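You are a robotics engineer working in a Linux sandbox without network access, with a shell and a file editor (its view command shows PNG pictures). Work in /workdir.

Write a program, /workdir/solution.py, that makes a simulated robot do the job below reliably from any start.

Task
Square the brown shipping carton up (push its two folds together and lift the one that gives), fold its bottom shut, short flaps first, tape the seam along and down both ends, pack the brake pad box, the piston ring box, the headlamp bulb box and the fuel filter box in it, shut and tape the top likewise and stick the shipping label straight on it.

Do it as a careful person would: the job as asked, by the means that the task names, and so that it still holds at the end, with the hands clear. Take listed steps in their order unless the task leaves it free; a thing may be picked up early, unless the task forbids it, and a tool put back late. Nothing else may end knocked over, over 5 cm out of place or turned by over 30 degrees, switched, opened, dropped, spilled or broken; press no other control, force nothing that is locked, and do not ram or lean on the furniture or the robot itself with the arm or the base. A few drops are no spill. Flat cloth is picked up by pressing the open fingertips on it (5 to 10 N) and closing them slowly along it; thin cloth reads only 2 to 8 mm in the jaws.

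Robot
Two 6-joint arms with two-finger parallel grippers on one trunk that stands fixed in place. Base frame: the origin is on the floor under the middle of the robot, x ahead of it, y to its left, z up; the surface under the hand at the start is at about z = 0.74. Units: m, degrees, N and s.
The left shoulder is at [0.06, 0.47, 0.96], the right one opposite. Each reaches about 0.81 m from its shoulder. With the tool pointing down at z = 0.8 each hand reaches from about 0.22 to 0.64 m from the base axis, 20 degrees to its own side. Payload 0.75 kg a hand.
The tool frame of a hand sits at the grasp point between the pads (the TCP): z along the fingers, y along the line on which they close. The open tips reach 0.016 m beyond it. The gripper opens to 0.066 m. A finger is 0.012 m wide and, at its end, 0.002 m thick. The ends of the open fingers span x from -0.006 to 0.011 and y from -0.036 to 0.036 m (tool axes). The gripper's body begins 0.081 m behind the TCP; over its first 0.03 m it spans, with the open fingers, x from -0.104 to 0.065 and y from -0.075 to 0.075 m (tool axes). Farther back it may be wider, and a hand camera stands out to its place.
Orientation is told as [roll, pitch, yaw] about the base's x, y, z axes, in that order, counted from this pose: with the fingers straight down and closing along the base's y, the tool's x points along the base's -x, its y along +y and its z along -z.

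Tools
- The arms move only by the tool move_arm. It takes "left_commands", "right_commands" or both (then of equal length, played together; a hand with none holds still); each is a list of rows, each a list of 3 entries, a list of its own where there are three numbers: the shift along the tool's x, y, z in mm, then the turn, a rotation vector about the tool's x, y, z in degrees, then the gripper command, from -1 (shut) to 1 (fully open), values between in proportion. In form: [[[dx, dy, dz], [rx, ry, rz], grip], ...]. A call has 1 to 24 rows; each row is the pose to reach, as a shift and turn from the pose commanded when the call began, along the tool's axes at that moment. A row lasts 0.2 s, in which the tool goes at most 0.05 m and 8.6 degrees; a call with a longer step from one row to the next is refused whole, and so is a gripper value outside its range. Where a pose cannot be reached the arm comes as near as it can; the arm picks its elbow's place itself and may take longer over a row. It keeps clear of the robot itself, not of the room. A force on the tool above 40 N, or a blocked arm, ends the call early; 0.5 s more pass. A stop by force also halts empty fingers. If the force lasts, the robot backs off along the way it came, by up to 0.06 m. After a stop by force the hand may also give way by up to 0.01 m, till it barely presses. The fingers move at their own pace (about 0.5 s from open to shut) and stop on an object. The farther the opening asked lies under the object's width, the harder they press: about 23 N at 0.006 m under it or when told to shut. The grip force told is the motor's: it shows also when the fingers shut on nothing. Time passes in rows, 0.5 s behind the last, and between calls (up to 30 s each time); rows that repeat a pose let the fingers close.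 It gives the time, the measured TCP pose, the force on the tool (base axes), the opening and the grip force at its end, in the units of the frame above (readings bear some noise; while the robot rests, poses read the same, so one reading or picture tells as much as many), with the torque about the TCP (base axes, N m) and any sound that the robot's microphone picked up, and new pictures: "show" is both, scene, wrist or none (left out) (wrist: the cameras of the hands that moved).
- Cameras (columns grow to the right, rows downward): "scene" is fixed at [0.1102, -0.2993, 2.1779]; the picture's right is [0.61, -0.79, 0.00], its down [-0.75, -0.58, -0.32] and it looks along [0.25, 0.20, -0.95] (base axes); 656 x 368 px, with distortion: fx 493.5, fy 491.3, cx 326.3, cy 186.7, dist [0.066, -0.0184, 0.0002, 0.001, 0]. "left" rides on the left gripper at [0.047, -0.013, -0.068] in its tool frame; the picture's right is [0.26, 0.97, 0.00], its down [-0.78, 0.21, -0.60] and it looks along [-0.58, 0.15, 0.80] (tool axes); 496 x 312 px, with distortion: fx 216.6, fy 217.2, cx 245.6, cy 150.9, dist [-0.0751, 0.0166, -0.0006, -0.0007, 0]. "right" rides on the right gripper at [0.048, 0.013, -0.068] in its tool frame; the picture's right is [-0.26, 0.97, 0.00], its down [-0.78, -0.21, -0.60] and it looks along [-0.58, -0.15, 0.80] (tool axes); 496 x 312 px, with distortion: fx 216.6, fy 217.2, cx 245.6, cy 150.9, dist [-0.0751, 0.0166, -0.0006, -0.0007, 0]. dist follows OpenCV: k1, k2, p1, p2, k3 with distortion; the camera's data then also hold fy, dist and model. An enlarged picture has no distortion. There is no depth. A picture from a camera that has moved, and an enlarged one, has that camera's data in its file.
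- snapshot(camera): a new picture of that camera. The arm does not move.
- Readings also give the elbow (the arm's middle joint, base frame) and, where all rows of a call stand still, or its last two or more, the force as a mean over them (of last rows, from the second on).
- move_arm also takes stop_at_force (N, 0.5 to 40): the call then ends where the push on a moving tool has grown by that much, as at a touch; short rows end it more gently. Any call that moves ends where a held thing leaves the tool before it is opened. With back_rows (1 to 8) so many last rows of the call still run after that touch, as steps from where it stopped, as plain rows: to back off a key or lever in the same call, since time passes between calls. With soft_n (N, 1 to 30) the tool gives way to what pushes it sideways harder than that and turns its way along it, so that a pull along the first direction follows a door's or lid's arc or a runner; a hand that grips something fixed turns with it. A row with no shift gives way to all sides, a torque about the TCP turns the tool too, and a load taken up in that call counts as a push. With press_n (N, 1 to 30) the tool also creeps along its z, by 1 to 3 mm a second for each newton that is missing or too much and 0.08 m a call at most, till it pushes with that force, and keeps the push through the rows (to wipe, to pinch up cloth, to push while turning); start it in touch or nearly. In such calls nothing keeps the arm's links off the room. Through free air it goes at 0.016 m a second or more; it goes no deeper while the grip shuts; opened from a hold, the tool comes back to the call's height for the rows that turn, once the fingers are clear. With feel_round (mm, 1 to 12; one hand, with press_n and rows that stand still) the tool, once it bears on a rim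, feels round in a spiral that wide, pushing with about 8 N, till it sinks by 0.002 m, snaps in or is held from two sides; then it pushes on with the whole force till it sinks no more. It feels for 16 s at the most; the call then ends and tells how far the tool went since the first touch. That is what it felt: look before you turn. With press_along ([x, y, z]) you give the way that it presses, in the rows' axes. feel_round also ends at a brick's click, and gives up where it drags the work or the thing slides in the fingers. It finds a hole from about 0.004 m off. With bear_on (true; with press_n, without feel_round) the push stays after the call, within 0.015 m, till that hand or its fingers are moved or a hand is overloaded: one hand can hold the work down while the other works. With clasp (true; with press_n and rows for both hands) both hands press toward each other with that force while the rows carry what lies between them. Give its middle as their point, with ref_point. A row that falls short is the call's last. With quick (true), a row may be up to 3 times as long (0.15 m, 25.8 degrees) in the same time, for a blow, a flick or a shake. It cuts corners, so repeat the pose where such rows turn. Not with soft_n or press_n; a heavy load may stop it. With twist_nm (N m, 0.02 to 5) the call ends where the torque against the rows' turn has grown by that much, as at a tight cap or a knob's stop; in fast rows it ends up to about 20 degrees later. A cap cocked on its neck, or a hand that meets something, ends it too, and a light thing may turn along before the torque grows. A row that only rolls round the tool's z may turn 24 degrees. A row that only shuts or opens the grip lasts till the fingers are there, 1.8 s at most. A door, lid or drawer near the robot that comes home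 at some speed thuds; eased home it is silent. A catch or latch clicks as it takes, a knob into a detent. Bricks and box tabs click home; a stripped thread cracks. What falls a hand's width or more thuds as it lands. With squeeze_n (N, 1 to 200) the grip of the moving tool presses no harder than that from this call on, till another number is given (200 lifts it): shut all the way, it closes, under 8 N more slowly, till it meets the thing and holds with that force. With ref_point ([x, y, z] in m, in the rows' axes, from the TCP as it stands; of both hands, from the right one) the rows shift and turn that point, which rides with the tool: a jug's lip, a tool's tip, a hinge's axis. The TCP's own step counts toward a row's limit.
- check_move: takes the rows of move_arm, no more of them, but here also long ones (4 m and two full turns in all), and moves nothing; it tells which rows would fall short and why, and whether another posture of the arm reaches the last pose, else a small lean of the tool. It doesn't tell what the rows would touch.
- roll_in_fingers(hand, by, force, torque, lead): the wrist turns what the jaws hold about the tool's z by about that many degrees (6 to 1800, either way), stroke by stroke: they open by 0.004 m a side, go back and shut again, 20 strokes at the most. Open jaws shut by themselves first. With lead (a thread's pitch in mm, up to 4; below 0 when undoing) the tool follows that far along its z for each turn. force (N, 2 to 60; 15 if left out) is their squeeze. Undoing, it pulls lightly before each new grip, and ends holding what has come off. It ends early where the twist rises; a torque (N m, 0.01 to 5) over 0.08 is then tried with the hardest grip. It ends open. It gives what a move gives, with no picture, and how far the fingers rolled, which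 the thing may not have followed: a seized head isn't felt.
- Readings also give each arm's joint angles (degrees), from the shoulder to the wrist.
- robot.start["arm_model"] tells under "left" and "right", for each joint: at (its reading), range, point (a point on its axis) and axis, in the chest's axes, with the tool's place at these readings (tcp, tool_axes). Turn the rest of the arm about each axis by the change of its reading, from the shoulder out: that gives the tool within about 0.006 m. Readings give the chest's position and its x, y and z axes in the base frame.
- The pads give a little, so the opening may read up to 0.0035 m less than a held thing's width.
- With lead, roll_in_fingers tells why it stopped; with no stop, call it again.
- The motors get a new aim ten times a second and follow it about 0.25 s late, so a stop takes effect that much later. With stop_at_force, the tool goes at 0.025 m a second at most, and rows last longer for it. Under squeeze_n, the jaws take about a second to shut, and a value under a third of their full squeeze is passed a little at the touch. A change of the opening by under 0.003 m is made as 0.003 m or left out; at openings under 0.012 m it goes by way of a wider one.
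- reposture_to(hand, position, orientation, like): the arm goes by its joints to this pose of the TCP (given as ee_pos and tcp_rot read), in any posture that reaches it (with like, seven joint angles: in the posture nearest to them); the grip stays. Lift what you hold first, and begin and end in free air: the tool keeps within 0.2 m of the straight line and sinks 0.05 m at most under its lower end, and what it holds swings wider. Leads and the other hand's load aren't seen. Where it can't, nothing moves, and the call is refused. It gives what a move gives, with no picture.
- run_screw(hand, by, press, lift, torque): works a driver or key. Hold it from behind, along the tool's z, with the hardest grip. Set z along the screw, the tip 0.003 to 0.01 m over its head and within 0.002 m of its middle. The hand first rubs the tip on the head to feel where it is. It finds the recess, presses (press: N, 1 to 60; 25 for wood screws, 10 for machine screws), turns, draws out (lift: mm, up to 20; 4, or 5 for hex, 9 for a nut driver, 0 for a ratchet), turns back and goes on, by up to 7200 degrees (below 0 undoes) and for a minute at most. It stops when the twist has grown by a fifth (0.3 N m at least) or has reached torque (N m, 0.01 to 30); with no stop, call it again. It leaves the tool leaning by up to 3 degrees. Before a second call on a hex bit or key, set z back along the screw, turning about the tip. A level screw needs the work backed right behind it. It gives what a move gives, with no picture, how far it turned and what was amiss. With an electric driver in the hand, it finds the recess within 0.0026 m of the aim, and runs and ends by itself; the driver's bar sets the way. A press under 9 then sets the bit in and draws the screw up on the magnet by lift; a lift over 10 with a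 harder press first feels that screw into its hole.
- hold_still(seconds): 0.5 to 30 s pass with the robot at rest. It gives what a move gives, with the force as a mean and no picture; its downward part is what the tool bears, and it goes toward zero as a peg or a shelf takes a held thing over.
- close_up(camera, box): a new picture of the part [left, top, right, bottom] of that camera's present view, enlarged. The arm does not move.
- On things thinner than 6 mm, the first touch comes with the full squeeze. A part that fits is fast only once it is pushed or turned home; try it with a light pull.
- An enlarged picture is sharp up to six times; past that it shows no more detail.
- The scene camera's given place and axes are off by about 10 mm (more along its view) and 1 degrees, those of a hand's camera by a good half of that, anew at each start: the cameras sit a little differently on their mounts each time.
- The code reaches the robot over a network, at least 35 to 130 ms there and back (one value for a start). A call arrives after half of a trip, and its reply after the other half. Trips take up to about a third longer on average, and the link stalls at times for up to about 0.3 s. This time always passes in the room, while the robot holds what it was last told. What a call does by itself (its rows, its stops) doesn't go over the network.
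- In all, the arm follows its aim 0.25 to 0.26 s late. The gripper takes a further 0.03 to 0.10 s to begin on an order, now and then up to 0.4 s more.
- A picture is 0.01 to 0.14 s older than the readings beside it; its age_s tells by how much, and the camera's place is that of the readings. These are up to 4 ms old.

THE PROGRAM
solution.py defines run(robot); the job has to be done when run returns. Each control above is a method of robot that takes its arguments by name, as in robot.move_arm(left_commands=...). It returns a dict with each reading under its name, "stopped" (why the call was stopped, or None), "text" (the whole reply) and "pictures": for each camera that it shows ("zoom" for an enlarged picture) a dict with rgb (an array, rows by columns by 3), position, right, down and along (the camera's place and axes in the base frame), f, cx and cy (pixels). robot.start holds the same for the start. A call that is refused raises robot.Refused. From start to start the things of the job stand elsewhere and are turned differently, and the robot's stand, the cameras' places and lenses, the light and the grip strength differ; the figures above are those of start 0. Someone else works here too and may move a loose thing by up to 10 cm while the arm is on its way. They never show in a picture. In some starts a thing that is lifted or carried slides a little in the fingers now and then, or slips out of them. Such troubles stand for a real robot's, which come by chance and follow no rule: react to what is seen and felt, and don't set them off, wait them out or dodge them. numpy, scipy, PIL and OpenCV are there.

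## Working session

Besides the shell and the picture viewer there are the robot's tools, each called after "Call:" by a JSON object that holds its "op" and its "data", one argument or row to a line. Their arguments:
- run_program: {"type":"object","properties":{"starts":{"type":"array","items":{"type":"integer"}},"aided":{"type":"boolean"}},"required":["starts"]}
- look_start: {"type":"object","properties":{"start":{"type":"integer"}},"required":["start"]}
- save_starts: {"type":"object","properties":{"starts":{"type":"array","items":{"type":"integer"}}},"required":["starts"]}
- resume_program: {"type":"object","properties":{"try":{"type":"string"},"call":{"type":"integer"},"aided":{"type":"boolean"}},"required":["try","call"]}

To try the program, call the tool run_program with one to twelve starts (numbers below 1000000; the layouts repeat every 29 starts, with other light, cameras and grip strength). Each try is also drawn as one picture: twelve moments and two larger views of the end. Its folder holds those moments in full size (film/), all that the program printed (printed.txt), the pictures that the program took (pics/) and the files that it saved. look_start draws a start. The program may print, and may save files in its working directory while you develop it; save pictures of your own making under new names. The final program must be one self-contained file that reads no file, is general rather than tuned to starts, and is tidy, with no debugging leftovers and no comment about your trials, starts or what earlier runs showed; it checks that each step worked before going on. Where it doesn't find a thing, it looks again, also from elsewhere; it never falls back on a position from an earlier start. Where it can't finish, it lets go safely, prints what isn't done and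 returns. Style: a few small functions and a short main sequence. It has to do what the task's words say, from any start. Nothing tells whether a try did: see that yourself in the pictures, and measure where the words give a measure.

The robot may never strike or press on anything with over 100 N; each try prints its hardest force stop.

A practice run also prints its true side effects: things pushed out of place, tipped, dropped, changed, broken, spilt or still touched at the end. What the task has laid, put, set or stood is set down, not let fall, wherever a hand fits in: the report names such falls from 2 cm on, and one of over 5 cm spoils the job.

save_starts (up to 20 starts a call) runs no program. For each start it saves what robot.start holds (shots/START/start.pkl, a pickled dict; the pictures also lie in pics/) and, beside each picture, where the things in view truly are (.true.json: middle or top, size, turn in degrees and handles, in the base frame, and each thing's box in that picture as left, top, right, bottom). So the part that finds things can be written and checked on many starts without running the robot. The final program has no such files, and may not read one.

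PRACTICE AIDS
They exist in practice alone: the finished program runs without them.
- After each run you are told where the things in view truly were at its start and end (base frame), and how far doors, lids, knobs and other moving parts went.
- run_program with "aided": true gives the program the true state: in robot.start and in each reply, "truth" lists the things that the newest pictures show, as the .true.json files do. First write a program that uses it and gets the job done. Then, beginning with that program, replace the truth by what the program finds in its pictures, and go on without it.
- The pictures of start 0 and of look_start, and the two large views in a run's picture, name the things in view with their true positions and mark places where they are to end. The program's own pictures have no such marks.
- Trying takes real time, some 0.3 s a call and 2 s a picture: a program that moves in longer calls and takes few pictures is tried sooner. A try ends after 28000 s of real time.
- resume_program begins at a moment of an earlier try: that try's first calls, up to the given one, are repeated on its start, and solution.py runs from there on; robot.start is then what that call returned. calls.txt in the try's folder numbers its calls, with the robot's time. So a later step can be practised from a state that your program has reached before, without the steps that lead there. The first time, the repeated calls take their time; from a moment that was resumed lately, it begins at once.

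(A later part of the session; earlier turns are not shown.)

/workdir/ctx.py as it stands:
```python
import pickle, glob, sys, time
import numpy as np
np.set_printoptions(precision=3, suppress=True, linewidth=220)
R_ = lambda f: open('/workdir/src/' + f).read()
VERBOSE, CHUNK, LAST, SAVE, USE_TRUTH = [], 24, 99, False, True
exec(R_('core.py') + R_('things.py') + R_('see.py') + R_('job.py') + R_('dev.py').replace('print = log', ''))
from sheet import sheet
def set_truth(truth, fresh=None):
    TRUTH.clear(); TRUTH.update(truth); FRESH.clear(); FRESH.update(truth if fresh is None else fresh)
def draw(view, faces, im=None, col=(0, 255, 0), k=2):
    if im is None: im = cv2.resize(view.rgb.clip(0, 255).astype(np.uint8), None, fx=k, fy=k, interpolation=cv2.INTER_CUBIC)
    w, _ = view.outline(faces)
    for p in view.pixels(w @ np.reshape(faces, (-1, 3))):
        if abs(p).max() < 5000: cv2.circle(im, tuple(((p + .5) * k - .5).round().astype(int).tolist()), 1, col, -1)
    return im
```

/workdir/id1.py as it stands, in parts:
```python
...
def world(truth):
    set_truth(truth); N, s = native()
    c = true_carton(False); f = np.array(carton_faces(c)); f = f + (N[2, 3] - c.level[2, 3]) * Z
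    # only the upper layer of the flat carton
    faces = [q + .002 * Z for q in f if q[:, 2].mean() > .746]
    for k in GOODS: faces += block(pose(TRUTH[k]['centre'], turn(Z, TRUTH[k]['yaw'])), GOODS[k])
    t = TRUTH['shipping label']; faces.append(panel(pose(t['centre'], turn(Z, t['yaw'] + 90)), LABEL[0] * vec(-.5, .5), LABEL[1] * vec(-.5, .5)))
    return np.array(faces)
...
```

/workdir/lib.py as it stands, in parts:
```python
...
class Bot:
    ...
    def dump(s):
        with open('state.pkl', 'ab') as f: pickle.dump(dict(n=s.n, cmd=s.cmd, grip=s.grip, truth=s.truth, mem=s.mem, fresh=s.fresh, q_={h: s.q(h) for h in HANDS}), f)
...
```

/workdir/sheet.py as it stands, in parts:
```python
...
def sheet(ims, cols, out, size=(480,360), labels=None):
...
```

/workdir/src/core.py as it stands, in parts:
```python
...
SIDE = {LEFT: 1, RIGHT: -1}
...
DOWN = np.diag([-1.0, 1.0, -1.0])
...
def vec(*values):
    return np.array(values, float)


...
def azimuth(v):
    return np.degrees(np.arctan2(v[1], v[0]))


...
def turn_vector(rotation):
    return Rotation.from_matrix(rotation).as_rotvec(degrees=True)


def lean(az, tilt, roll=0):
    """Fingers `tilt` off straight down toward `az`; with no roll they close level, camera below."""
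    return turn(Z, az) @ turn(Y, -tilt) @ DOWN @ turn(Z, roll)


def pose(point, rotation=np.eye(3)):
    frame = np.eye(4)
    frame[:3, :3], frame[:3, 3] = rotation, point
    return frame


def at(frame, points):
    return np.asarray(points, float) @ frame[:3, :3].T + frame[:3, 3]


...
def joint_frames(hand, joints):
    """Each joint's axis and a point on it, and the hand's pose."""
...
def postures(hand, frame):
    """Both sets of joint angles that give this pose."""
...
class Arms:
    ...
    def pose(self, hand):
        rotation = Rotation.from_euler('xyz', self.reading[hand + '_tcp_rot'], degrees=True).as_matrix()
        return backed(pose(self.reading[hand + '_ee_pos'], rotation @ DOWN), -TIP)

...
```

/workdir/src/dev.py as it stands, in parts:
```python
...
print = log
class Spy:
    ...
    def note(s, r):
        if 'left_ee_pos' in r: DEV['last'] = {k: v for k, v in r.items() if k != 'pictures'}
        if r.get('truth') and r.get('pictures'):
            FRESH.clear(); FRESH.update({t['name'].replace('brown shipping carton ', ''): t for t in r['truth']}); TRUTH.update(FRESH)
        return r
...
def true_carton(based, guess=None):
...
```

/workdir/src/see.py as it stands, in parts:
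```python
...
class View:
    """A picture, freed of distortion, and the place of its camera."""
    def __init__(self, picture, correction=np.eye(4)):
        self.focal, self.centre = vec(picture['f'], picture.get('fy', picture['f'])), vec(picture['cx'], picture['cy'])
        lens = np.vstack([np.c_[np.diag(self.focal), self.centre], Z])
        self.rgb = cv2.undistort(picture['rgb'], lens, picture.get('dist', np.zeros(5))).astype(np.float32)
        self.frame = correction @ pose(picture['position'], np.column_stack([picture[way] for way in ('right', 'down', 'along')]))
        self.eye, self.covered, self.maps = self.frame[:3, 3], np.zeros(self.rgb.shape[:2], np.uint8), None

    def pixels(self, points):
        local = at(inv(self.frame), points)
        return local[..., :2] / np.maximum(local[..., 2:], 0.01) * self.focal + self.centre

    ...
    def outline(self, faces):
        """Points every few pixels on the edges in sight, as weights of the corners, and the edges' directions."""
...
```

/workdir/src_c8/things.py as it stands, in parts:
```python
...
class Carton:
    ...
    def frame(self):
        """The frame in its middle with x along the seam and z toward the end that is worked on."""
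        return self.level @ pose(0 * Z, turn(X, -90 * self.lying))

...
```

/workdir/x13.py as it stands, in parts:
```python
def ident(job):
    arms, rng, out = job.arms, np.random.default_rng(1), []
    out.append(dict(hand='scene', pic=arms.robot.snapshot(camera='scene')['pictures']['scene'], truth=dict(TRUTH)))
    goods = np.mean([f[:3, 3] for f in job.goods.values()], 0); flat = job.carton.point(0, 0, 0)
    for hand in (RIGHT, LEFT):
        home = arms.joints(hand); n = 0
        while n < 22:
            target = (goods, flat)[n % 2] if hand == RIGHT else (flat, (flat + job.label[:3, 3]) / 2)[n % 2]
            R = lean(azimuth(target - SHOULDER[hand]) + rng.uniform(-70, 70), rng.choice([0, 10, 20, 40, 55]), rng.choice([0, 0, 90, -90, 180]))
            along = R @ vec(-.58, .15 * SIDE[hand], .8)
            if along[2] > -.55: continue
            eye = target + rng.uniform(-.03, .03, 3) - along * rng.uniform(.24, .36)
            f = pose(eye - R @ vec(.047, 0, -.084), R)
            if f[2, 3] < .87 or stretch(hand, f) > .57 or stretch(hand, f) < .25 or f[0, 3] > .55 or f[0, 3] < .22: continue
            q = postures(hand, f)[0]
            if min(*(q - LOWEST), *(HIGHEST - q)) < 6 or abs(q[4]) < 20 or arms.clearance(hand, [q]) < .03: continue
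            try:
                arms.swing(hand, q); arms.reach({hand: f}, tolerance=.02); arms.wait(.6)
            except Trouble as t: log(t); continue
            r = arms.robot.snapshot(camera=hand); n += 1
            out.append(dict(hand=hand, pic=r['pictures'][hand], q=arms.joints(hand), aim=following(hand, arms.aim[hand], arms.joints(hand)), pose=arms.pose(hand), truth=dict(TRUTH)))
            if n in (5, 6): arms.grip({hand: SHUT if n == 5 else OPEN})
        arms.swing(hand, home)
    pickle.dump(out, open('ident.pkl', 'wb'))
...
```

View /workdir/v/a0.png

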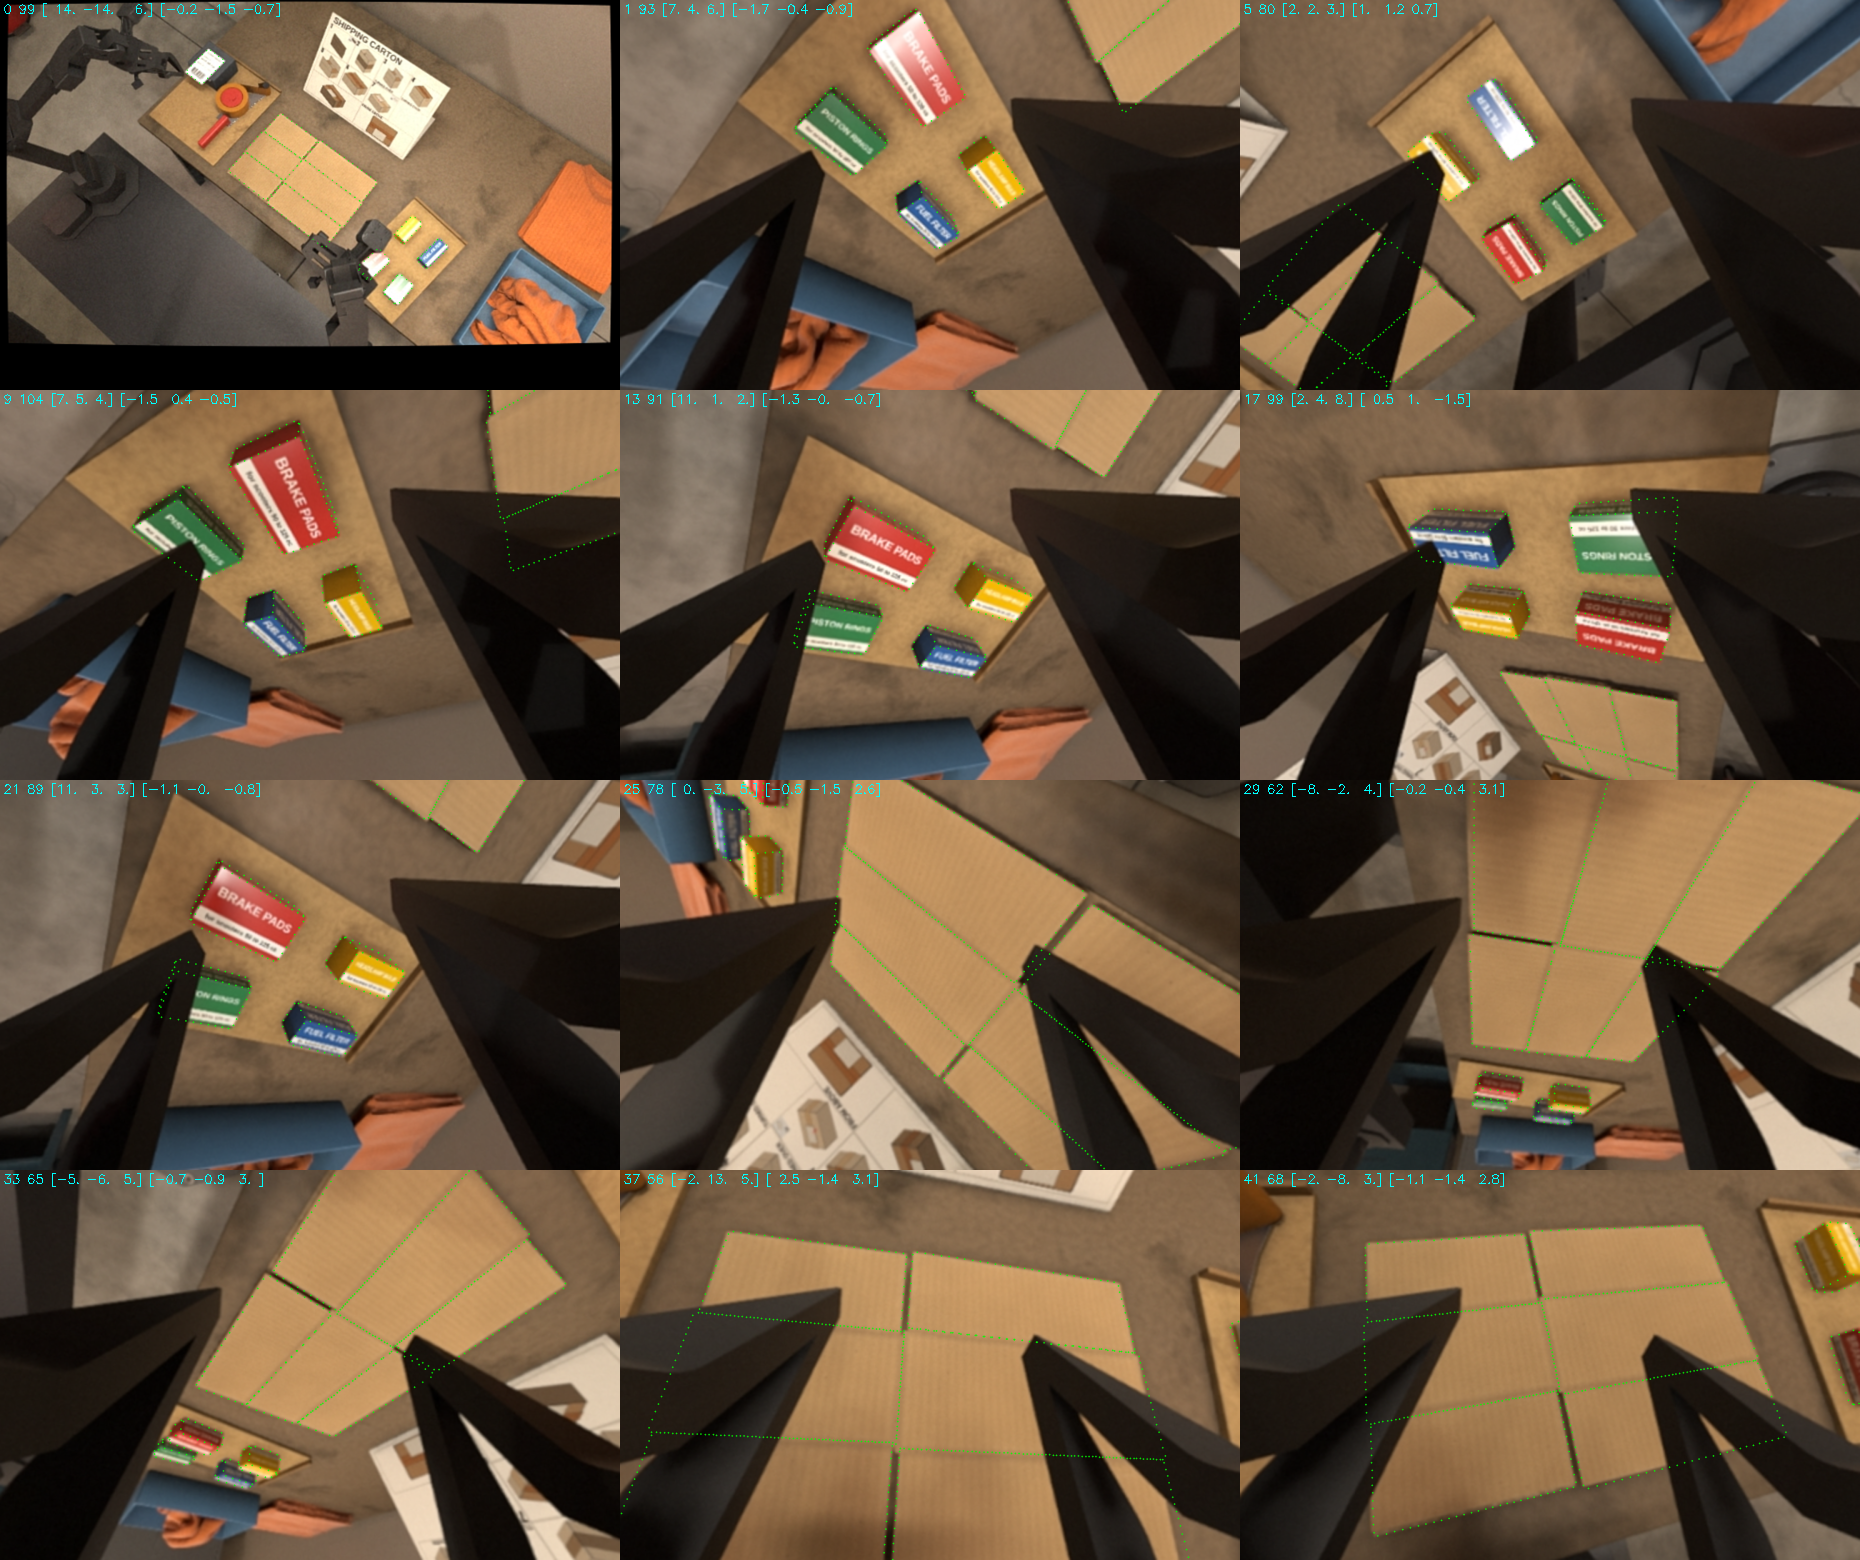

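```bash
cd /workdir; export OMP_NUM_THREADS=1 OPENBLAS_NUM_THREADS=1; (python3 id1.py 3 & python3 id1.py 15; wait); cat > id2.py <<'E'
exec(open('ctx.py').read())
import scipy.optimize as so
def delta(p): return pose(p[:3], cv2.Rodrigues(np.radians(p[3:6]))[0])
def grav(hand, q):
    ax, pts, f = joint_frames(hand, q); masses = [((pts[1] + pts[2]) / 2, 1.5, 1), ((pts[2] + pts[3]) / 2, 1.0, 2), (at(f, (0, 0, -.13)), .9, 5)]
    return vec(*[sum(ax[j] @ np.cross(c - pts[j], -9.8 * m * Z) for c, m, k in masses if k >= j) for j in range(6)])
for st in (0, 3, 15):
    D = pickle.load(open(f'v/cams{st}.pkl', 'rb'))
    for hand in SIDE:
        V = [d for d in D if d['hand'] == hand]
        def res(p, mode):
            out = []
            for d in V:
                mount = inv(joint_frames(hand, d['q'])[2]) @ d['read']; g = grav(hand, d['q'])
                dq = p[6:12].copy()
                if 'g' in mode: dq += p[12:18] * np.tanh(g / .05)
                if 'l' in mode: dq += p[18:24] * g
                if 'f' in mode: dq += p[24:30] * np.sign(d['aim'] - d['q'])
                cam = joint_frames(hand, d['q'] + dq)[2] @ delta(np.r_[p[:3] / 1000, p[3:6]]) @ mount
                H = inv(cam @ inv(mount)) @ d['cam'] @ inv(mount); out.append(np.r_[H[:3, 3] * 1000, turn_vector(H[:3, :3]) * 4])
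            return np.array(out)
        print('start', st, hand, 'raw mean', res(np.zeros(30), '').mean(0).round(1), 'sd', res(np.zeros(30), '').std(0).round(1))
        for mode in ('', 'g', 'gl', 'glf'):
            r = so.least_squares(lambda p: np.r_[res(p, mode).ravel(), p[:3] / 5, p[3:6] / .7, p[6:] / 3], np.zeros(30), loss='soft_l1', f_scale=2)
            print('  ', mode.ljust(3), 'mad', (1.48 * np.median(abs(res(r.x, mode)), 0)).round(1), 'mount', r.x[:6].round(1), 'off', r.x[6:12].round(1), *[f'{m} {r.x[12 + 6 * k:18 + 6 * k].round(1)}' for k, m in enumerate('glf') if m in mode])
E
python3 id2.py
```

```text
start 0 left raw mean [-2.1 -3.1  2.8 -2.2  0.7 12.4] sd [4.9 5.9 4.2 4.2 5.2 2.2]
       mad [3.6 3.3 3.6 2.9 3.3 1.3] mount [-3.2 -3.6  4.5  0.  -0.2  0.1] off [ 0.4 -0.8  1.2 -0.8 -0.7 -2. ]
   g   mad [3.6 3.4 3.7 3.8 4.  1.6] mount [-3.  -3.5  4.5 -0.  -0.2  0.1] off [ 0.4 -0.4  0.6 -0.8 -0.6 -2. ] g [ 0.  -0.4  0.6 -0.1 -0.2  0. ]
   gl  mad [4.3 3.2 3.5 3.9 4.  1.7] mount [-3.  -3.1  4.8 -0.1 -0.2  0.1] off [ 0.4 -0.3  0.2 -0.8 -0.5 -1.9] g [-0.  -0.3  0.2  0.3 -0.2  0. ] l [ 0.  -0.   0.2 -2.  -0.4  0. ]
   glf mad [4.7 3.2 2.7 4.1 3.8 1.7] mount [-2.8 -3.2  5.4 -0.1 -0.2  0.1] off [ 0.5 -0.4  0.  -0.8 -0.5 -1.9] g [ 0.  -0.4  0.   0.3 -0.2 -0. ] l [ 0.  -0.   0.3 -1.8 -0.9 -0. ] f [-0.1  0.1  0.1 -0.  -0.   0. ]
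start 0 right raw mean [-9.4  4.1  3.3  5.3 -0.5 -2.5] sd [3.9 5.3 3.9 5.9 7.  2.3]
       mad [2.4 2.6 2.4 2.5 2.  1.5] mount [-8.7  4.6  1.   0.3  0.   0.1] off [ 1.1  0.4 -0.3 -2.5 -0.   1.5]
   g   mad [2.3 2.4 2.4 2.5 2.  1.5] mount [-8.6  4.6  0.9  0.3  0.   0.1] off [ 1.1  0.2 -0.2 -2.5  0.   1.5] g [-0.   0.2 -0.2  0.  -0.1  0. ]
   gl  mad [2.3 2.4 2.2 2.3 2.3 1.2] mount [-8.8  4.5  1.1  0.3  0.   0.1] off [ 1.1  0.  -0.2 -2.5 -0.1  1.5] g [ 0.   0.  -0.2  0.2 -0.2  0. ] l [ 0.   0.   0.  -1.3  1.1  0. ]
   glf mad [2.2 2.4 2.3 2.3 1.9 1.2] mount [-8.7  4.8  1.7  0.2  0.1  0.1] off [ 1.2 -0.  -0.1 -2.7 -0.   1.5] g [-0.  -0.  -0.1  0.  -0.2  0. ] l [-0.   0.   0.  -0.7  1.5  0. ] f [ 0.  -0.  -0.1 -0.3  0.   0.1]
start 3 left raw mean [ 8.6  1.6 -2.4  3.8 -0.8 -0.8] sd [ 6.6 11.6  7.1  9.  11.1  3.3]
       mad [5.  1.7 3.8 1.6 2.6 1.3] mount [ 7.   5.6  1.4 -0.   0.4  0.2] off [-1.7 -1.5  1.8  3.9  0.7 -3.1]
   g   mad [4.7 2.5 3.4 1.7 2.8 1.4] mount [ 7.3  5.9  0.8 -0.1  0.4  0.1] off [-1.7 -0.7  0.9  3.9  0.9 -3.1] g [ 0.  -0.7  0.9 -0.2 -0.4  0. ]
   gl  mad [3.7 2.5 3.1 1.5 3.3 1.8] mount [ 7.2  6.2  1.5 -0.1  0.4  0.1] off [-1.7 -1.  -0.5  4.   1.  -3.1] g [-0.  -1.  -0.5 -0.  -0.4  0. ] l [-0.   0.   0.7 -0.6  0.3  0. ]
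   glf mad [2.7 2.5 3.7 1.7 3.3 1.6] mount [ 7.1  6.   1.7 -0.1  0.4  0.2] off [-1.7 -0.9 -1.1  4.   1.  -3.1] g [-0.  -0.9 -1.1 -0.1 -0.4 -0. ] l [-0.   0.   1.  -0.5  0.1  0. ] f [0.  0.1 0.1 0.1 0.  0.1]
start 3 right raw mean [ 0.9 -0.1 -0.1  2.2  1.3 -4.7] sd [2.5 3.1 2.8 3.9 3.1 1.5]
       mad [1.1 1.1 1.6 1.7 2.3 0.9] mount [ 0.6  0.5  0.8  0.4  0.2 -0. ] off [ 0.4  0.3 -0.7 -1.   0.7 -0.4]
   g   mad [1.1 1.2 1.6 1.6 2.  0.8] mount [ 0.6  0.5  1.1  0.4  0.2 -0. ] off [ 0.4  0.1 -0.3 -0.9  0.7 -0.4] g [ 0.   0.1 -0.3  0.1  0.1  0. ]
   gl  mad [1.3 1.  1.2 1.7 1.8 0.8] mount [ 0.7  0.4  1.9  0.4  0.3 -0. ] off [ 0.4 -0.1 -0.1 -0.9  0.8 -0.4] g [-0.  -0.1 -0.1 -0.1  0.1 -0. ] l [-0.   0.1 -0.1  1.3 -0.2  0. ]
   glf mad [1.5 1.2 1.6 1.8 1.6 0.9] mount [ 0.8  0.2  2.3  0.5  0.2 -0. ] off [ 0.4 -0.   0.  -0.9  0.9 -0.4] g [-0.  -0.   0.  -0.2  0.2 -0. ] l [-0.   0.  -0.2  1.5 -0.5  0. ] f [-0.  -0.  -0.1  0.  -0.1  0.1]
start 15 left raw mean [ 6.9 -1.1  2.   1.2  5.2 19.3] sd [ 5.6  6.1  6.  11.8 10.6  3.7]
       mad [2.2 2.  3.4 2.9 2.  1.8] mount [ 3.4 -4.7 -0.   0.  -0.2  0.1] off [ 1.2  1.3 -1.4 -4.3  1.8 -1.5]
   g   mad [2.  1.9 3.5 2.9 2.1 1.4] mount [ 3.5 -4.6 -0.4 -0.1 -0.2  0.1] off [ 1.3  0.7 -0.7 -4.3  2.  -1.4] g [-0.   0.7 -0.7 -0.2 -0.4  0. ]
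   gl  mad [1.8 1.8 3.7 2.5 2.1 1.3] mount [ 3.7 -4.5 -0.5 -0.1 -0.2  0.1] off [ 1.3  0.4 -0.9 -4.2  2.  -1.4] g [ 0.   0.4 -0.9  0.  -0.4  0. ] l [ 0.   0.1  0.1 -0.9  0.2  0. ]
   glf mad [2.  1.5 4.1 2.3 2.3 1.1] mount [ 4.  -4.4 -0.1 -0.1 -0.2  0.1] off [ 1.3  0.9 -2.1 -4.3  2.  -1.4] g [-0.   0.9 -2.1  0.1 -0.5  0. ] l [-0.  -0.1  0.7 -1.   0.1  0. ] f [ 0.   0.2 -0.   0.  -0.  -0. ]
start 15 right raw mean [-0.4 -2.8 -3.4 -2.8  4.1  2.3] sd [5.8 6.6 5.6 7.8 7.8 2. ]
       mad [4.2 4.9 2.9 2.9 3.2 1.6] mount [-0.8  0.5 -7.  -0.3  0.7  0.1] off [ 1.3  0.4  0.5 -2.4 -1.9  2.9]
   g   mad [3.6 4.5 2.9 3.  3.5 1.6] mount [-0.6  0.7 -7.1 -0.3  0.7  0.1] off [ 1.3  0.2  0.2 -2.4 -1.8  2.9] g [-0.   0.2  0.2  0.2 -0.1  0. ]
   gl  mad [3.4 3.5 3.1 3.2 2.8 1.6] mount [-0.4  0.5 -7.6 -0.3  0.8  0.1] off [ 1.3  0.4 -0.7 -2.5 -1.8  2.9] g [ 0.   0.4 -0.7 -0.1 -0.2 -0. ] l [-0.  -0.   0.5  1.6  0.3  0. ]
   glf mad [3.  4.6 3.6 2.9 3.1 1.4] mount [-0.   0.5 -6.9 -0.3  0.8  0.1] off [ 1.3  0.2 -0.3 -2.5 -1.9  2.9] g [-0.   0.2 -0.3 -0.1 -0.3  0. ] l [ 0.  -0.   0.3  1.2  1.5  0. ] f [ 0.1 -0.2 -0.1  0.1 -0.1  0.1]
```

```bash
cd /workdir; export OMP_NUM_THREADS=1 OPENBLAS_NUM_THREADS=1; cat > id3.py <<'E'
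exec(open('id1.py').read().split("if __name__")[0])
exec(open('id2.py').read().split("for st in")[0].split('\n',1)[1])
import os
if not os.path.exists('v/obs.pkl'):
    O = {}
    for st in (0, 3, 15):
        D = pickle.load(open(f'runs/130_start{st}/ident.pkl', 'rb')); C = pickle.load(open(f'v/cams{st}.pkl', 'rb')); faces = world(D[-1]['truth'])
        for d, c in zip(D[1:], C[1:]):
            v = View(d['pic']); v.frame = c['cam']; v.eye = v.frame[:3, 3]
            cov = cv2.dilate((v.rgb.max(2) < 50).astype(np.uint8), np.ones((5, 5)))
            P = v.outline(faces)[0] @ faces.reshape(-1, 3); px = v.pixels(P); ok = (px > 0).all(1) & (px < (495, 311)).all(1) & (at(inv(v.frame), P)[:, 2] > .05)
            P, px = P[ok], px[ok]; ok = cov[px[:, 1].astype(int), px[:, 0].astype(int)] == 0; P = P[ok]; P = P[np.linspace(0, len(P) - 1, 20).astype(int)]
            L = at(inv(v.frame), P); c['P'], c['uv'] = P, L[:, :2] / L[:, 2:]
        O[st] = C[1:]
    pickle.dump(O, open('v/obs.pkl', 'wb'))
O = pickle.load(open('v/obs.pkl', 'rb'))
for st in O:
    for hand in SIDE:
        V = [d for d in O[st] if d['hand'] == hand]
        for d in V: d['mount'] = inv(joint_frames(hand, d['q'])[2]) @ d['read']; d['g'] = grav(hand, d['q'])
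        qm = np.mean([d['q'] for d in V], 0)
        def res(p, mode):
            out = []
            for d in V:
                dq = p[6:12].copy(); q = np.radians(d['q'] - qm)
                if 'g' in mode: dq += p[12:18] * np.tanh(d['g'] / .05)
                if 's' in mode: dq += p[18:24] * q
                if 'c' in mode: dq += p[24:30] * (np.cos(q) - 1)
                cam = joint_frames(hand, d['q'] + dq)[2] @ delta(np.r_[p[:3] / 1000, p[3:6]]) @ d['mount']
                L = at(inv(cam), d['P']); out.append((L[:, :2] / L[:, 2:] * (1 + p[30] / 100 * ('f' in mode)) - d['uv']) * 217)
            return np.array(out)
        print('start', st, hand, 'raw rms', res(np.zeros(31), '').std().round(2))
        for mode in ('', 'f', 'g', 's', 'sc'):
            r = so.least_squares(lambda p: np.r_[res(p, mode).ravel() / 3, p[:3] / 5, p[3:6] / .7, p[6:] / 3], np.zeros(31), loss='soft_l1', f_scale=1); e = res(r.x, mode)
            print('  ', mode.ljust(3), 'med', np.median(np.sqrt((e ** 2).mean((1, 2)))).round(2), 'mount', r.x[:6].round(1), 'off', r.x[6:12].round(1), *[f'{m} {r.x[12 + 6 * k:18 + 6 * k].round(1)}' for k, m in enumerate('gsc') if m in mode], r.x[30].round(1))
            if mode == '': off = r.x[6:12]
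        E = []
        for f in (pose((.33, .13 * SIDE[hand], 1.02), DOWN), pose((.4, .1 * SIDE[hand], .8), DOWN), pose((.4, .4 * SIDE[hand], .8), DOWN), pose((.4, .1 * SIDE[hand], .85), lean(0, 50)), pose((.4, .1 * SIDE[hand], .85), lean(-90 * SIDE[hand], 50))):
            q = postures(hand, f)[0]; E.append(((joint_frames(hand, q + off)[2] - f)[:3, 3] * 1000).round())
        print('     tip error', *E)
E
python3 id3.py
```

```text
start 0 left raw rms 6.44
       med 1.39 mount [-1.1 -4.   2.8 -0.5 -0.   0.1] off [-0.   0.   0.1  0.1 -0.2 -2.8] 0.0
   f   med 1.42 mount [-2.2 -3.7  3.7 -0.5  0.   0.1] off [-0.   0.1  0.1  0.1 -0.3 -2.8] -0.6
   g   med 1.37 mount [-1.2 -4.   3.2 -0.5 -0.   0.1] off [-0.  -0.   0.1  0.1 -0.3 -2.9] g [-0.  -0.   0.1  0.1  0.   0. ] 0.0
   s   med 1.42 mount [-1.4 -4.2  2.6 -0.5 -0.   0.1] off [-0.  -0.   0.2  0.  -0.3 -2.8] s [-0.1  0.1  0.   0.1 -0.3 -0.2] 0.0
   sc  med 1.25 mount [-1.2 -4.1  2.7 -0.5 -0.1  0.1] off [ 0.  -0.   0.2  0.1 -0.3 -2.6] s [-0.1  0.2  0.2  0.1 -0.1 -0.1] c [ 0.4 -1.1  0.3  0.3 -0.5  0.3] 0.0
     tip error [ 0. -0. -1.] [-0. -0. -1.] [-0. -0. -1.] [-1.  0. -1.] [ 0.  1. -1.]
start 0 right raw rms 5.61
       med 0.81 mount [-9.4  3.5  3.   0.1  0.1  0.1] off [ 1.   0.  -0.1 -2.3 -0.1  1.3] 0.0
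   f   med 0.86 mount [-10.4   3.2   4.1   0.1   0.1   0.1] off [ 1.   0.  -0.1 -2.4 -0.1  1.3] -0.6
   g   med 0.85 mount [-9.6  3.3  3.5  0.   0.1  0.1] off [ 1.  -0.  -0.1 -2.3  0.   1.3] g [ 0.  -0.  -0.1  0.1  0.1  0. ] 0.0
   s   med 0.8 mount [-9.2  3.2  2.   0.   0.   0.1] off [ 1.   0.2 -0.3 -2.3 -0.   1.2] s [-0.  -0.2  0.   0.1  0.4  0.1] 0.0
   sc  med 0.71 mount [-9.2  2.9  1.7 -0.   0.   0.1] off [ 1.1  0.5 -0.5 -2.3  0.1  1.2] s [-0.1  0.   0.3  0.1  0.6  0.1] c [ 0.9  2.1 -0.8 -0.3  0.1 -0. ] 0.0
     tip error [ 1. -0.  1.] [0. 1. 1.] [1. 0. 0.] [-3. 10.  5.] [-8.  3. -4.]
start 3 left raw rms 12.04
       med 1.26 mount [ 8.9  4.6 -1.3 -0.6 -0.1  0.1] off [-1.9 -0.3  0.3  4.4  1.6 -3.4] 0.0
   f   med 1.26 mount [ 6.3  5.4  1.  -0.5  0.1  0.1] off [-1.9 -0.2  0.2  4.4  1.6 -3.4] -1.6
   g   med 1.25 mount [ 9.1  4.6 -1.6 -0.6 -0.1  0.1] off [-1.8 -0.2  0.2  4.3  1.7 -3.3] g [-0.  -0.2  0.2 -0.1 -0.2  0. ] 0.0
   s   med 1.15 mount [ 8.2  4.9  0.8 -0.6  0.1  0.1] off [-1.9 -1.   0.8  4.4  1.4 -3.5] s [ 0.1  1.   0.2  0.1 -0.1 -0. ] 0.0
   sc  med 1.19 mount [ 8.1  5.   0.8 -0.6  0.2  0.1] off [-1.9 -0.9  0.8  4.5  1.5 -3.5] s [ 0.2  1.2  0.3  0.  -0.2 -0. ] c [-0.3  2.8 -0.7  0.2  1.   0.1] 0.0
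     tip error [-6.  4.  2.] [-3.  6.  2.] [-7.  1.  1.] [ 5. 23. -5.] [11.  4. 12.]
start 3 right raw rms 2.85
       med 0.52 mount [ 1.1 -0.   0.8  0.3  0.1 -0. ] off [ 0.5  0.1 -0.3 -1.   0.4 -0.4] 0.0
   f   med 0.52 mount [ 1.  -0.   0.9  0.3  0.1 -0. ] off [ 0.5  0.1 -0.3 -1.   0.4 -0.4] -0.0
   g   med 0.54 mount [ 1.1 -0.   0.7  0.3  0.1 -0. ] off [ 0.5  0.1 -0.2 -1.   0.3 -0.4] g [ 0.   0.1 -0.2 -0.  -0.   0. ] 0.0
   s   med 0.57 mount [ 1.  -0.1  1.1  0.3  0.1 -0. ] off [ 0.4  0.2 -0.5 -0.9  0.5 -0.4] s [-0.   0.3  0.2 -0.2 -0.2 -0. ] 0.0
   sc  med 0.46 mount [ 1.1 -0.   0.7  0.3  0.1 -0. ] off [ 0.4  0.2 -0.5 -1.   0.6 -0.6] s [-0.   0.1  0.  -0.2 -0.2 -0. ] c [-0.1 -0.5  0.3 -0.2  2.4 -0.2] 0.0
     tip error [ 0. -0.  1.] [-0.  1.  0.] [1. 0. 0.] [-0.  4.  3.] [-4.  3. -1.]
start 15 left raw rms 12.23
       med 1.14 mount [ 4.1 -3.3  0.5 -0.   0.2  0.1] off [ 0.8  1.  -1.1 -3.4  1.5 -2.3] 0.0
   f   med 1.1 mount [ 6.3 -4.3 -1.8 -0.1  0.1  0.1] off [ 0.8  0.9 -1.  -3.4  1.5 -2.2] 1.5
   g   med 1.14 mount [ 4.3 -3.3 -0.5 -0.   0.2  0.1] off [ 0.9  0.6 -0.6 -3.5  1.6 -2.2] g [-0.   0.6 -0.6 -0.1 -0.2  0. ] 0.0
   s   med 0.89 mount [ 4.6 -4.2 -2.5 -0.2  0.1  0.1] off [ 0.9  1.8 -1.9 -3.5  1.8 -2.1] s [-0.3  0.   0.4  0.1  0.5  0.1] 0.0
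   sc  med 0.97 mount [ 4.7 -4.4 -2.4 -0.2  0.1  0.1] off [ 0.9  1.8 -1.9 -3.5  1.7 -2.1] s [-0.4  0.1  0.6  0.   0.7  0.1] c [-0.  -0.5  0.7 -0.  -1.4  0. ] 0.0
     tip error [ 5.  4. -2.] [ 2.  4. -4.] [ 1.  4. -2.] [ 4. -9.  5.] [-10.  -3.  -7.]
start 15 right raw rms 6.31
       med 1.49 mount [-0.4 -0.4 -4.6 -0.2  0.4  0.1] off [ 1.2  0.2  0.5 -2.2 -1.8  2.6] 0.0
   f   med 1.49 mount [ 0.2 -0.3 -5.3 -0.2  0.4  0.1] off [ 1.2  0.2  0.5 -2.2 -1.8  2.5] 0.4
   g   med 1.54 mount [-0.5 -0.5 -4.1 -0.2  0.5  0.1] off [ 1.2  0.   0.2 -2.1 -1.7  2.5] g [-0.   0.   0.2  0.1  0.   0. ] 0.0
   s   med 1.15 mount [-0.3 -0.2  0.6 -0.2  0.3  0.1] off [ 1.  -0.7  0.5 -2.  -1.2  2.4] s [ 0.9  0.4  0.  -0.3 -0.2  0. ] 0.0
   sc  med 1.11 mount [-0.3 -0.1  1.  -0.2  0.3  0.1] off [ 1.  -0.7  0.6 -2.  -1.2  2.3] s [ 0.9  0.4  0.  -0.3 -0.2  0. ] c [-0.3  0.2 -0.3  0.1 -0.  -0.1] 0.0
     tip error [ 2.  4. -4.] [-0.  5. -4.] [ 2.  2. -3.] [-8. 12. -2.] [ -7.  -0. -10.]
```

```bash
cd /workdir; export OMP_NUM_THREADS=1 OPENBLAS_NUM_THREADS=1; python3 - <<'E'
exec(open('id1.py').read().split("if __name__")[0])
D = pickle.load(open('runs/130_start3/ident.pkl', 'rb')); C = pickle.load(open('v/cams3.pkl', 'rb')); faces = world(D[-1]['truth']); c = true_carton(False); print(c)
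ims=[]
# rectified top views of the flat carton, 1 px = .4 mm
for k in (2,4,8,26):
    v = View(D[k]['pic']); v.frame = C[k]['cam']; v.eye = v.frame[:3,3]
    gx, gy = np.meshgrid(np.arange(-.22,.22,.0005), np.arange(.15,-.15,-.0005))
    P = at(c.level, np.dstack([gx, gy, gx*0+.005])); px = v.pixels(P).astype(np.float32)
    im = cv2.remap(v.rgb, px[...,0], px[...,1], cv2.INTER_CUBIC).clip(0,255).astype(np.uint8)
    for q in at(inv(c.level), faces[:6]):
        for p in q: cv2.circle(im,(int((p[0]+.22)/.0005),int((.15-p[1])/.0005)),2,(0,255,0),-1)
    ims.append(im)
sheet(ims,2,'v/a.png',(880,600))
import json
out=[]
for s in range(29):
    st = pickle.load(open(f'shots/{s}/start.pkl','rb')); T = json.load(open(glob.glob(f'shots/{s}/pics/*scene*.true.json')[0]))
    T = T if isinstance(T, list) else T.get('things', T)
    set_truth({t['name'].replace('brown shipping carton ', ''): t for t in T}); p = st['pictures']['scene']; d = p['position']-vec(.42,0,.8)
    try: sh = round(true_carton(False).shear)
    except Exception as e: sh = None
    out.append(f"{s}: sh{sh} d{norm(d):.1f} az{azimuth(d):.0f} ob{np.degrees(np.arccos(d[2]/norm(d))):.0f} f{p['f']:.0f}")
print(' | '.join(out))
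E
```

```text
Carton(x=np.float64(0.40551789625739765), y=np.float64(-0.09713623672457058), az=np.float64(84.12495581755933), shear=2.0, lying=np.True_, based=False, flaps=(-0.0, 0.0, 0.0, 0.0))
0: sh2 d1.4 az-136 ob17 f494 | 1: sh2 d1.4 az-165 ob21 f494 | 2: sh2 d1.1 az-157 ob13 f494 | 3: sh2 d1.1 az-155 ob19 f477 | 4: sh2 d1.1 az-139 ob14 f494 | 5: sh2 d1.1 az-108 ob50 f408 | 6: sh2 d1.1 az-110 ob22 f382 | 7: sh2 d1.4 az-153 ob19 f494 | 8: sh2 d1.1 az-162 ob12 f430 | 9: sh2 d1.1 az-122 ob20 f355 | 10: sh2 d1.1 az-165 ob24 f469 | 11: sh2 d1.2 az-155 ob18 f420 | 12: sh2 d1.5 az-149 ob19 f494 | 13: sh2 d1.1 az-135 ob23 f478 | 14: sh2 d1.4 az169 ob21 f494 | 15: sh2 d1.9 az-112 ob47 f494 | 16: sh2 d1.1 az-122 ob16 f324 | 17: sh2 d1.1 az-142 ob15 f389 | 18: sh2 d1.1 az-144 ob14 f494 | 19: sh2 d1.1 az-166 ob18 f494 | 20: sh2 d1.1 az156 ob10 f468 | 21: sh2 d1.5 az-131 ob22 f485 | 22: sh2 d1.1 az-139 ob13 f324 | 23: sh2 d1.1 az173 ob13 f419 | 24: sh2 d1.2 az-139 ob22 f494 | 25: sh2 d1.5 az-163 ob12 f494 | 26: sh2 d1.1 az-149 ob14 f480 | 27: sh2 d1.2 az-118 ob22 f410 | 28: sh2 d1.1 az-174 ob15 f494
```

View /workdir/v/a.png

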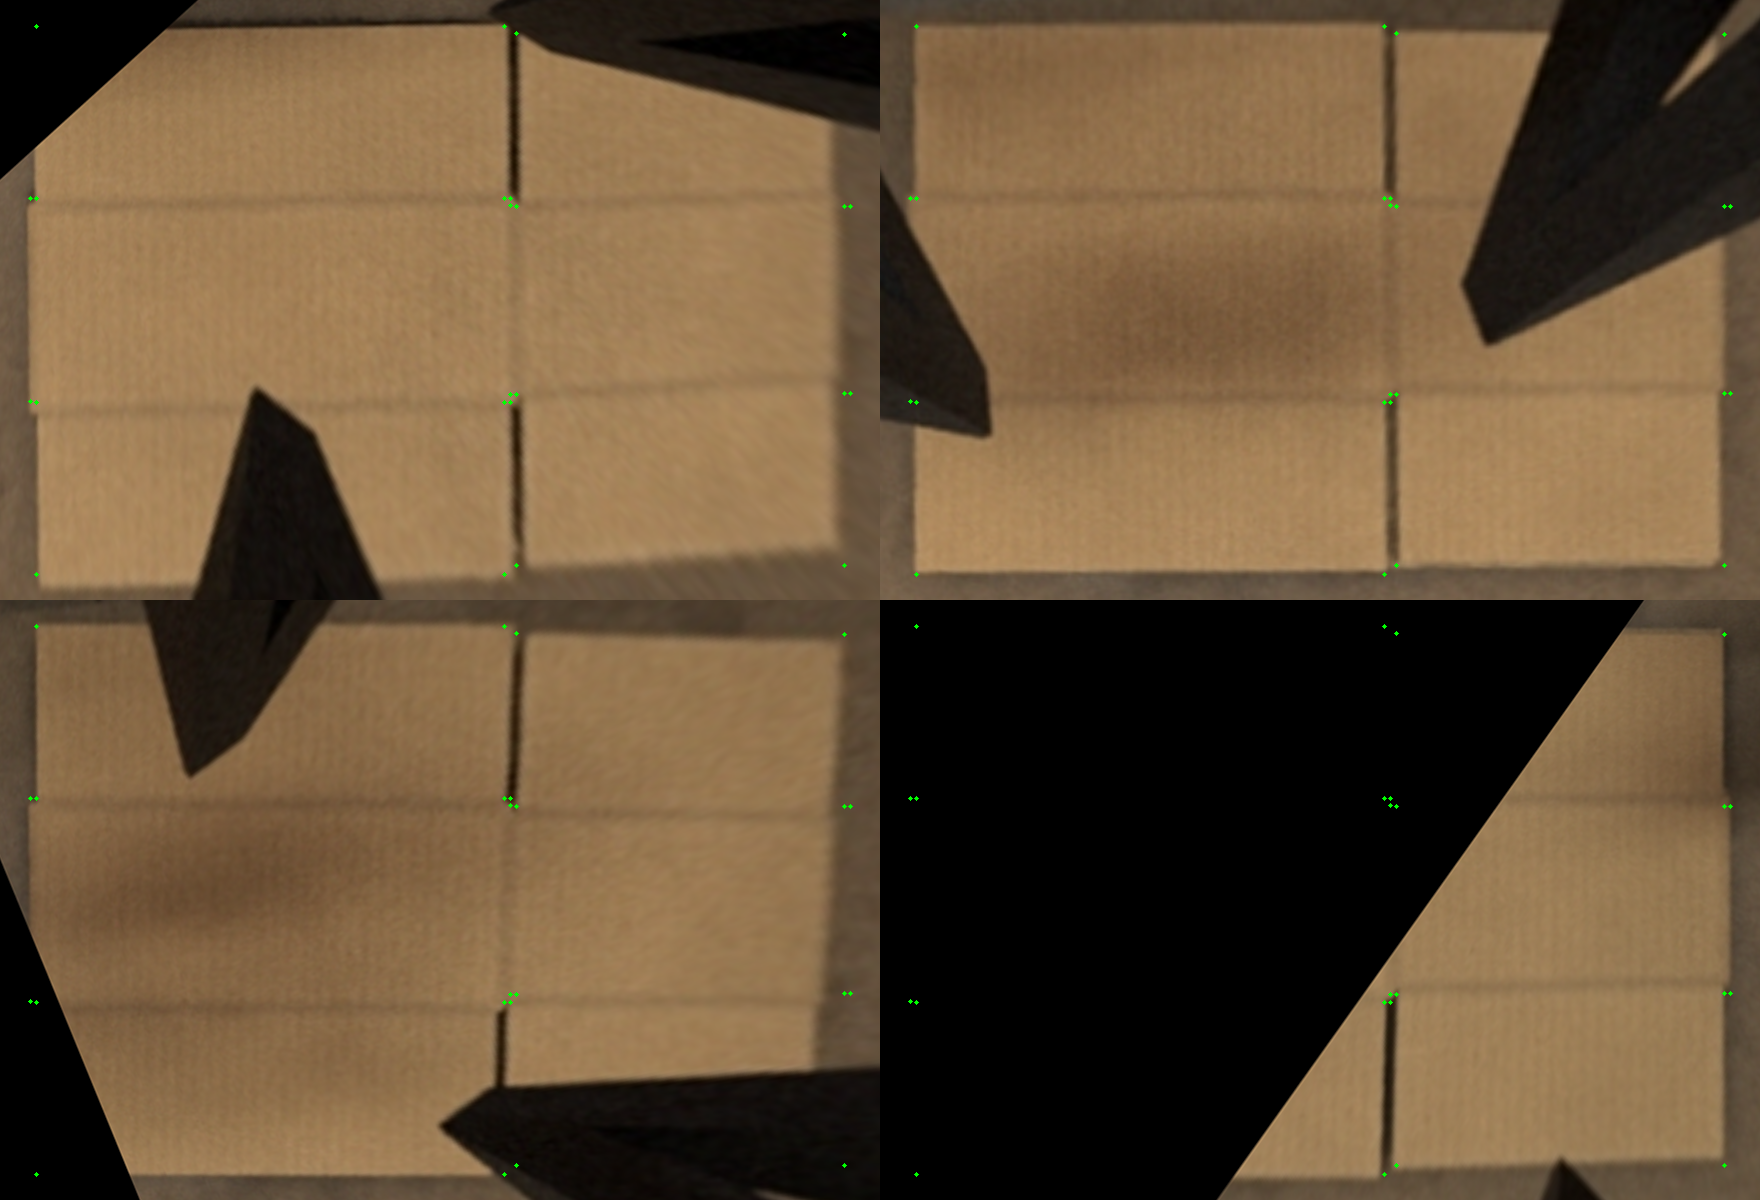

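```bash
cd /workdir; export OMP_NUM_THREADS=1 OPENBLAS_NUM_THREADS=1; python3 - <<'E'
exec(open('id1.py').read().split("if __name__")[0])
for s in (0,1,3,5,15,16):
    st = pickle.load(open(f'shots/{s}/start.pkl','rb'))
    print(s, [(k,p['model'],p['f'],p['fy'],p['cx'],p['cy'],p['dist'].round(4).tolist()) for k,p in st['pictures'].items() if k!='left'])
D = pickle.load(open('runs/130_start3/ident.pkl', 'rb')); C = pickle.load(open('v/cams3.pkl', 'rb')); faces = world(D[-1]['truth'])
ims=[]
for k in (2,8):
    v = View(D[k]['pic']); v.frame = C[k]['cam']; v.eye = v.frame[:3,3]; ims.append(draw(v,faces))
sheet(ims,2,'v/a.png',(992,624))
E
```

```text
0 [('scene', 'radial', 493.5, 491.3, 326.3, 186.7, [0.066, -0.0184, 0.0002, 0.001, 0.0]), ('right', 'radial', 216.6, 217.2, 245.6, 150.9, [-0.0751, 0.0166, -0.0006, -0.0007, 0.0])]
1 [('scene', 'radial', 493.5, 491.3, 326.3, 186.7, [0.066, -0.0184, 0.0002, 0.001, 0.0]), ('right', 'radial', 216.6, 217.2, 245.6, 150.9, [-0.0751, 0.0166, -0.0006, -0.0007, 0.0])]
3 [('scene', 'radial', 477.2, 475.1, 326.3, 186.7, [0.066, -0.0184, 0.0002, 0.001, 0.0]), ('right', 'radial', 216.6, 217.2, 245.6, 150.9, [-0.0751, 0.0166, -0.0006, -0.0007, 0.0])]
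5 [('scene', 'radial', 407.8, 405.9, 326.3, 186.7, [0.066, -0.0184, 0.0002, 0.001, 0.0]), ('right', 'radial', 216.6, 217.2, 245.6, 150.9, [-0.0751, 0.0166, -0.0006, -0.0007, 0.0])]
15 [('scene', 'radial', 493.5, 491.3, 326.3, 186.7, [0.066, -0.0184, 0.0002, 0.001, 0.0]), ('right', 'radial', 216.6, 217.2, 245.6, 150.9, [-0.0751, 0.0166, -0.0006, -0.0007, 0.0])]
16 [('scene', 'radial', 323.7, 322.2, 326.3, 186.7, [0.066, -0.0184, 0.0002, 0.001, 0.0]), ('right', 'radial', 216.6, 217.2, 245.6, 150.9, [-0.0751, 0.0166, -0.0006, -0.0007, 0.0])]
```

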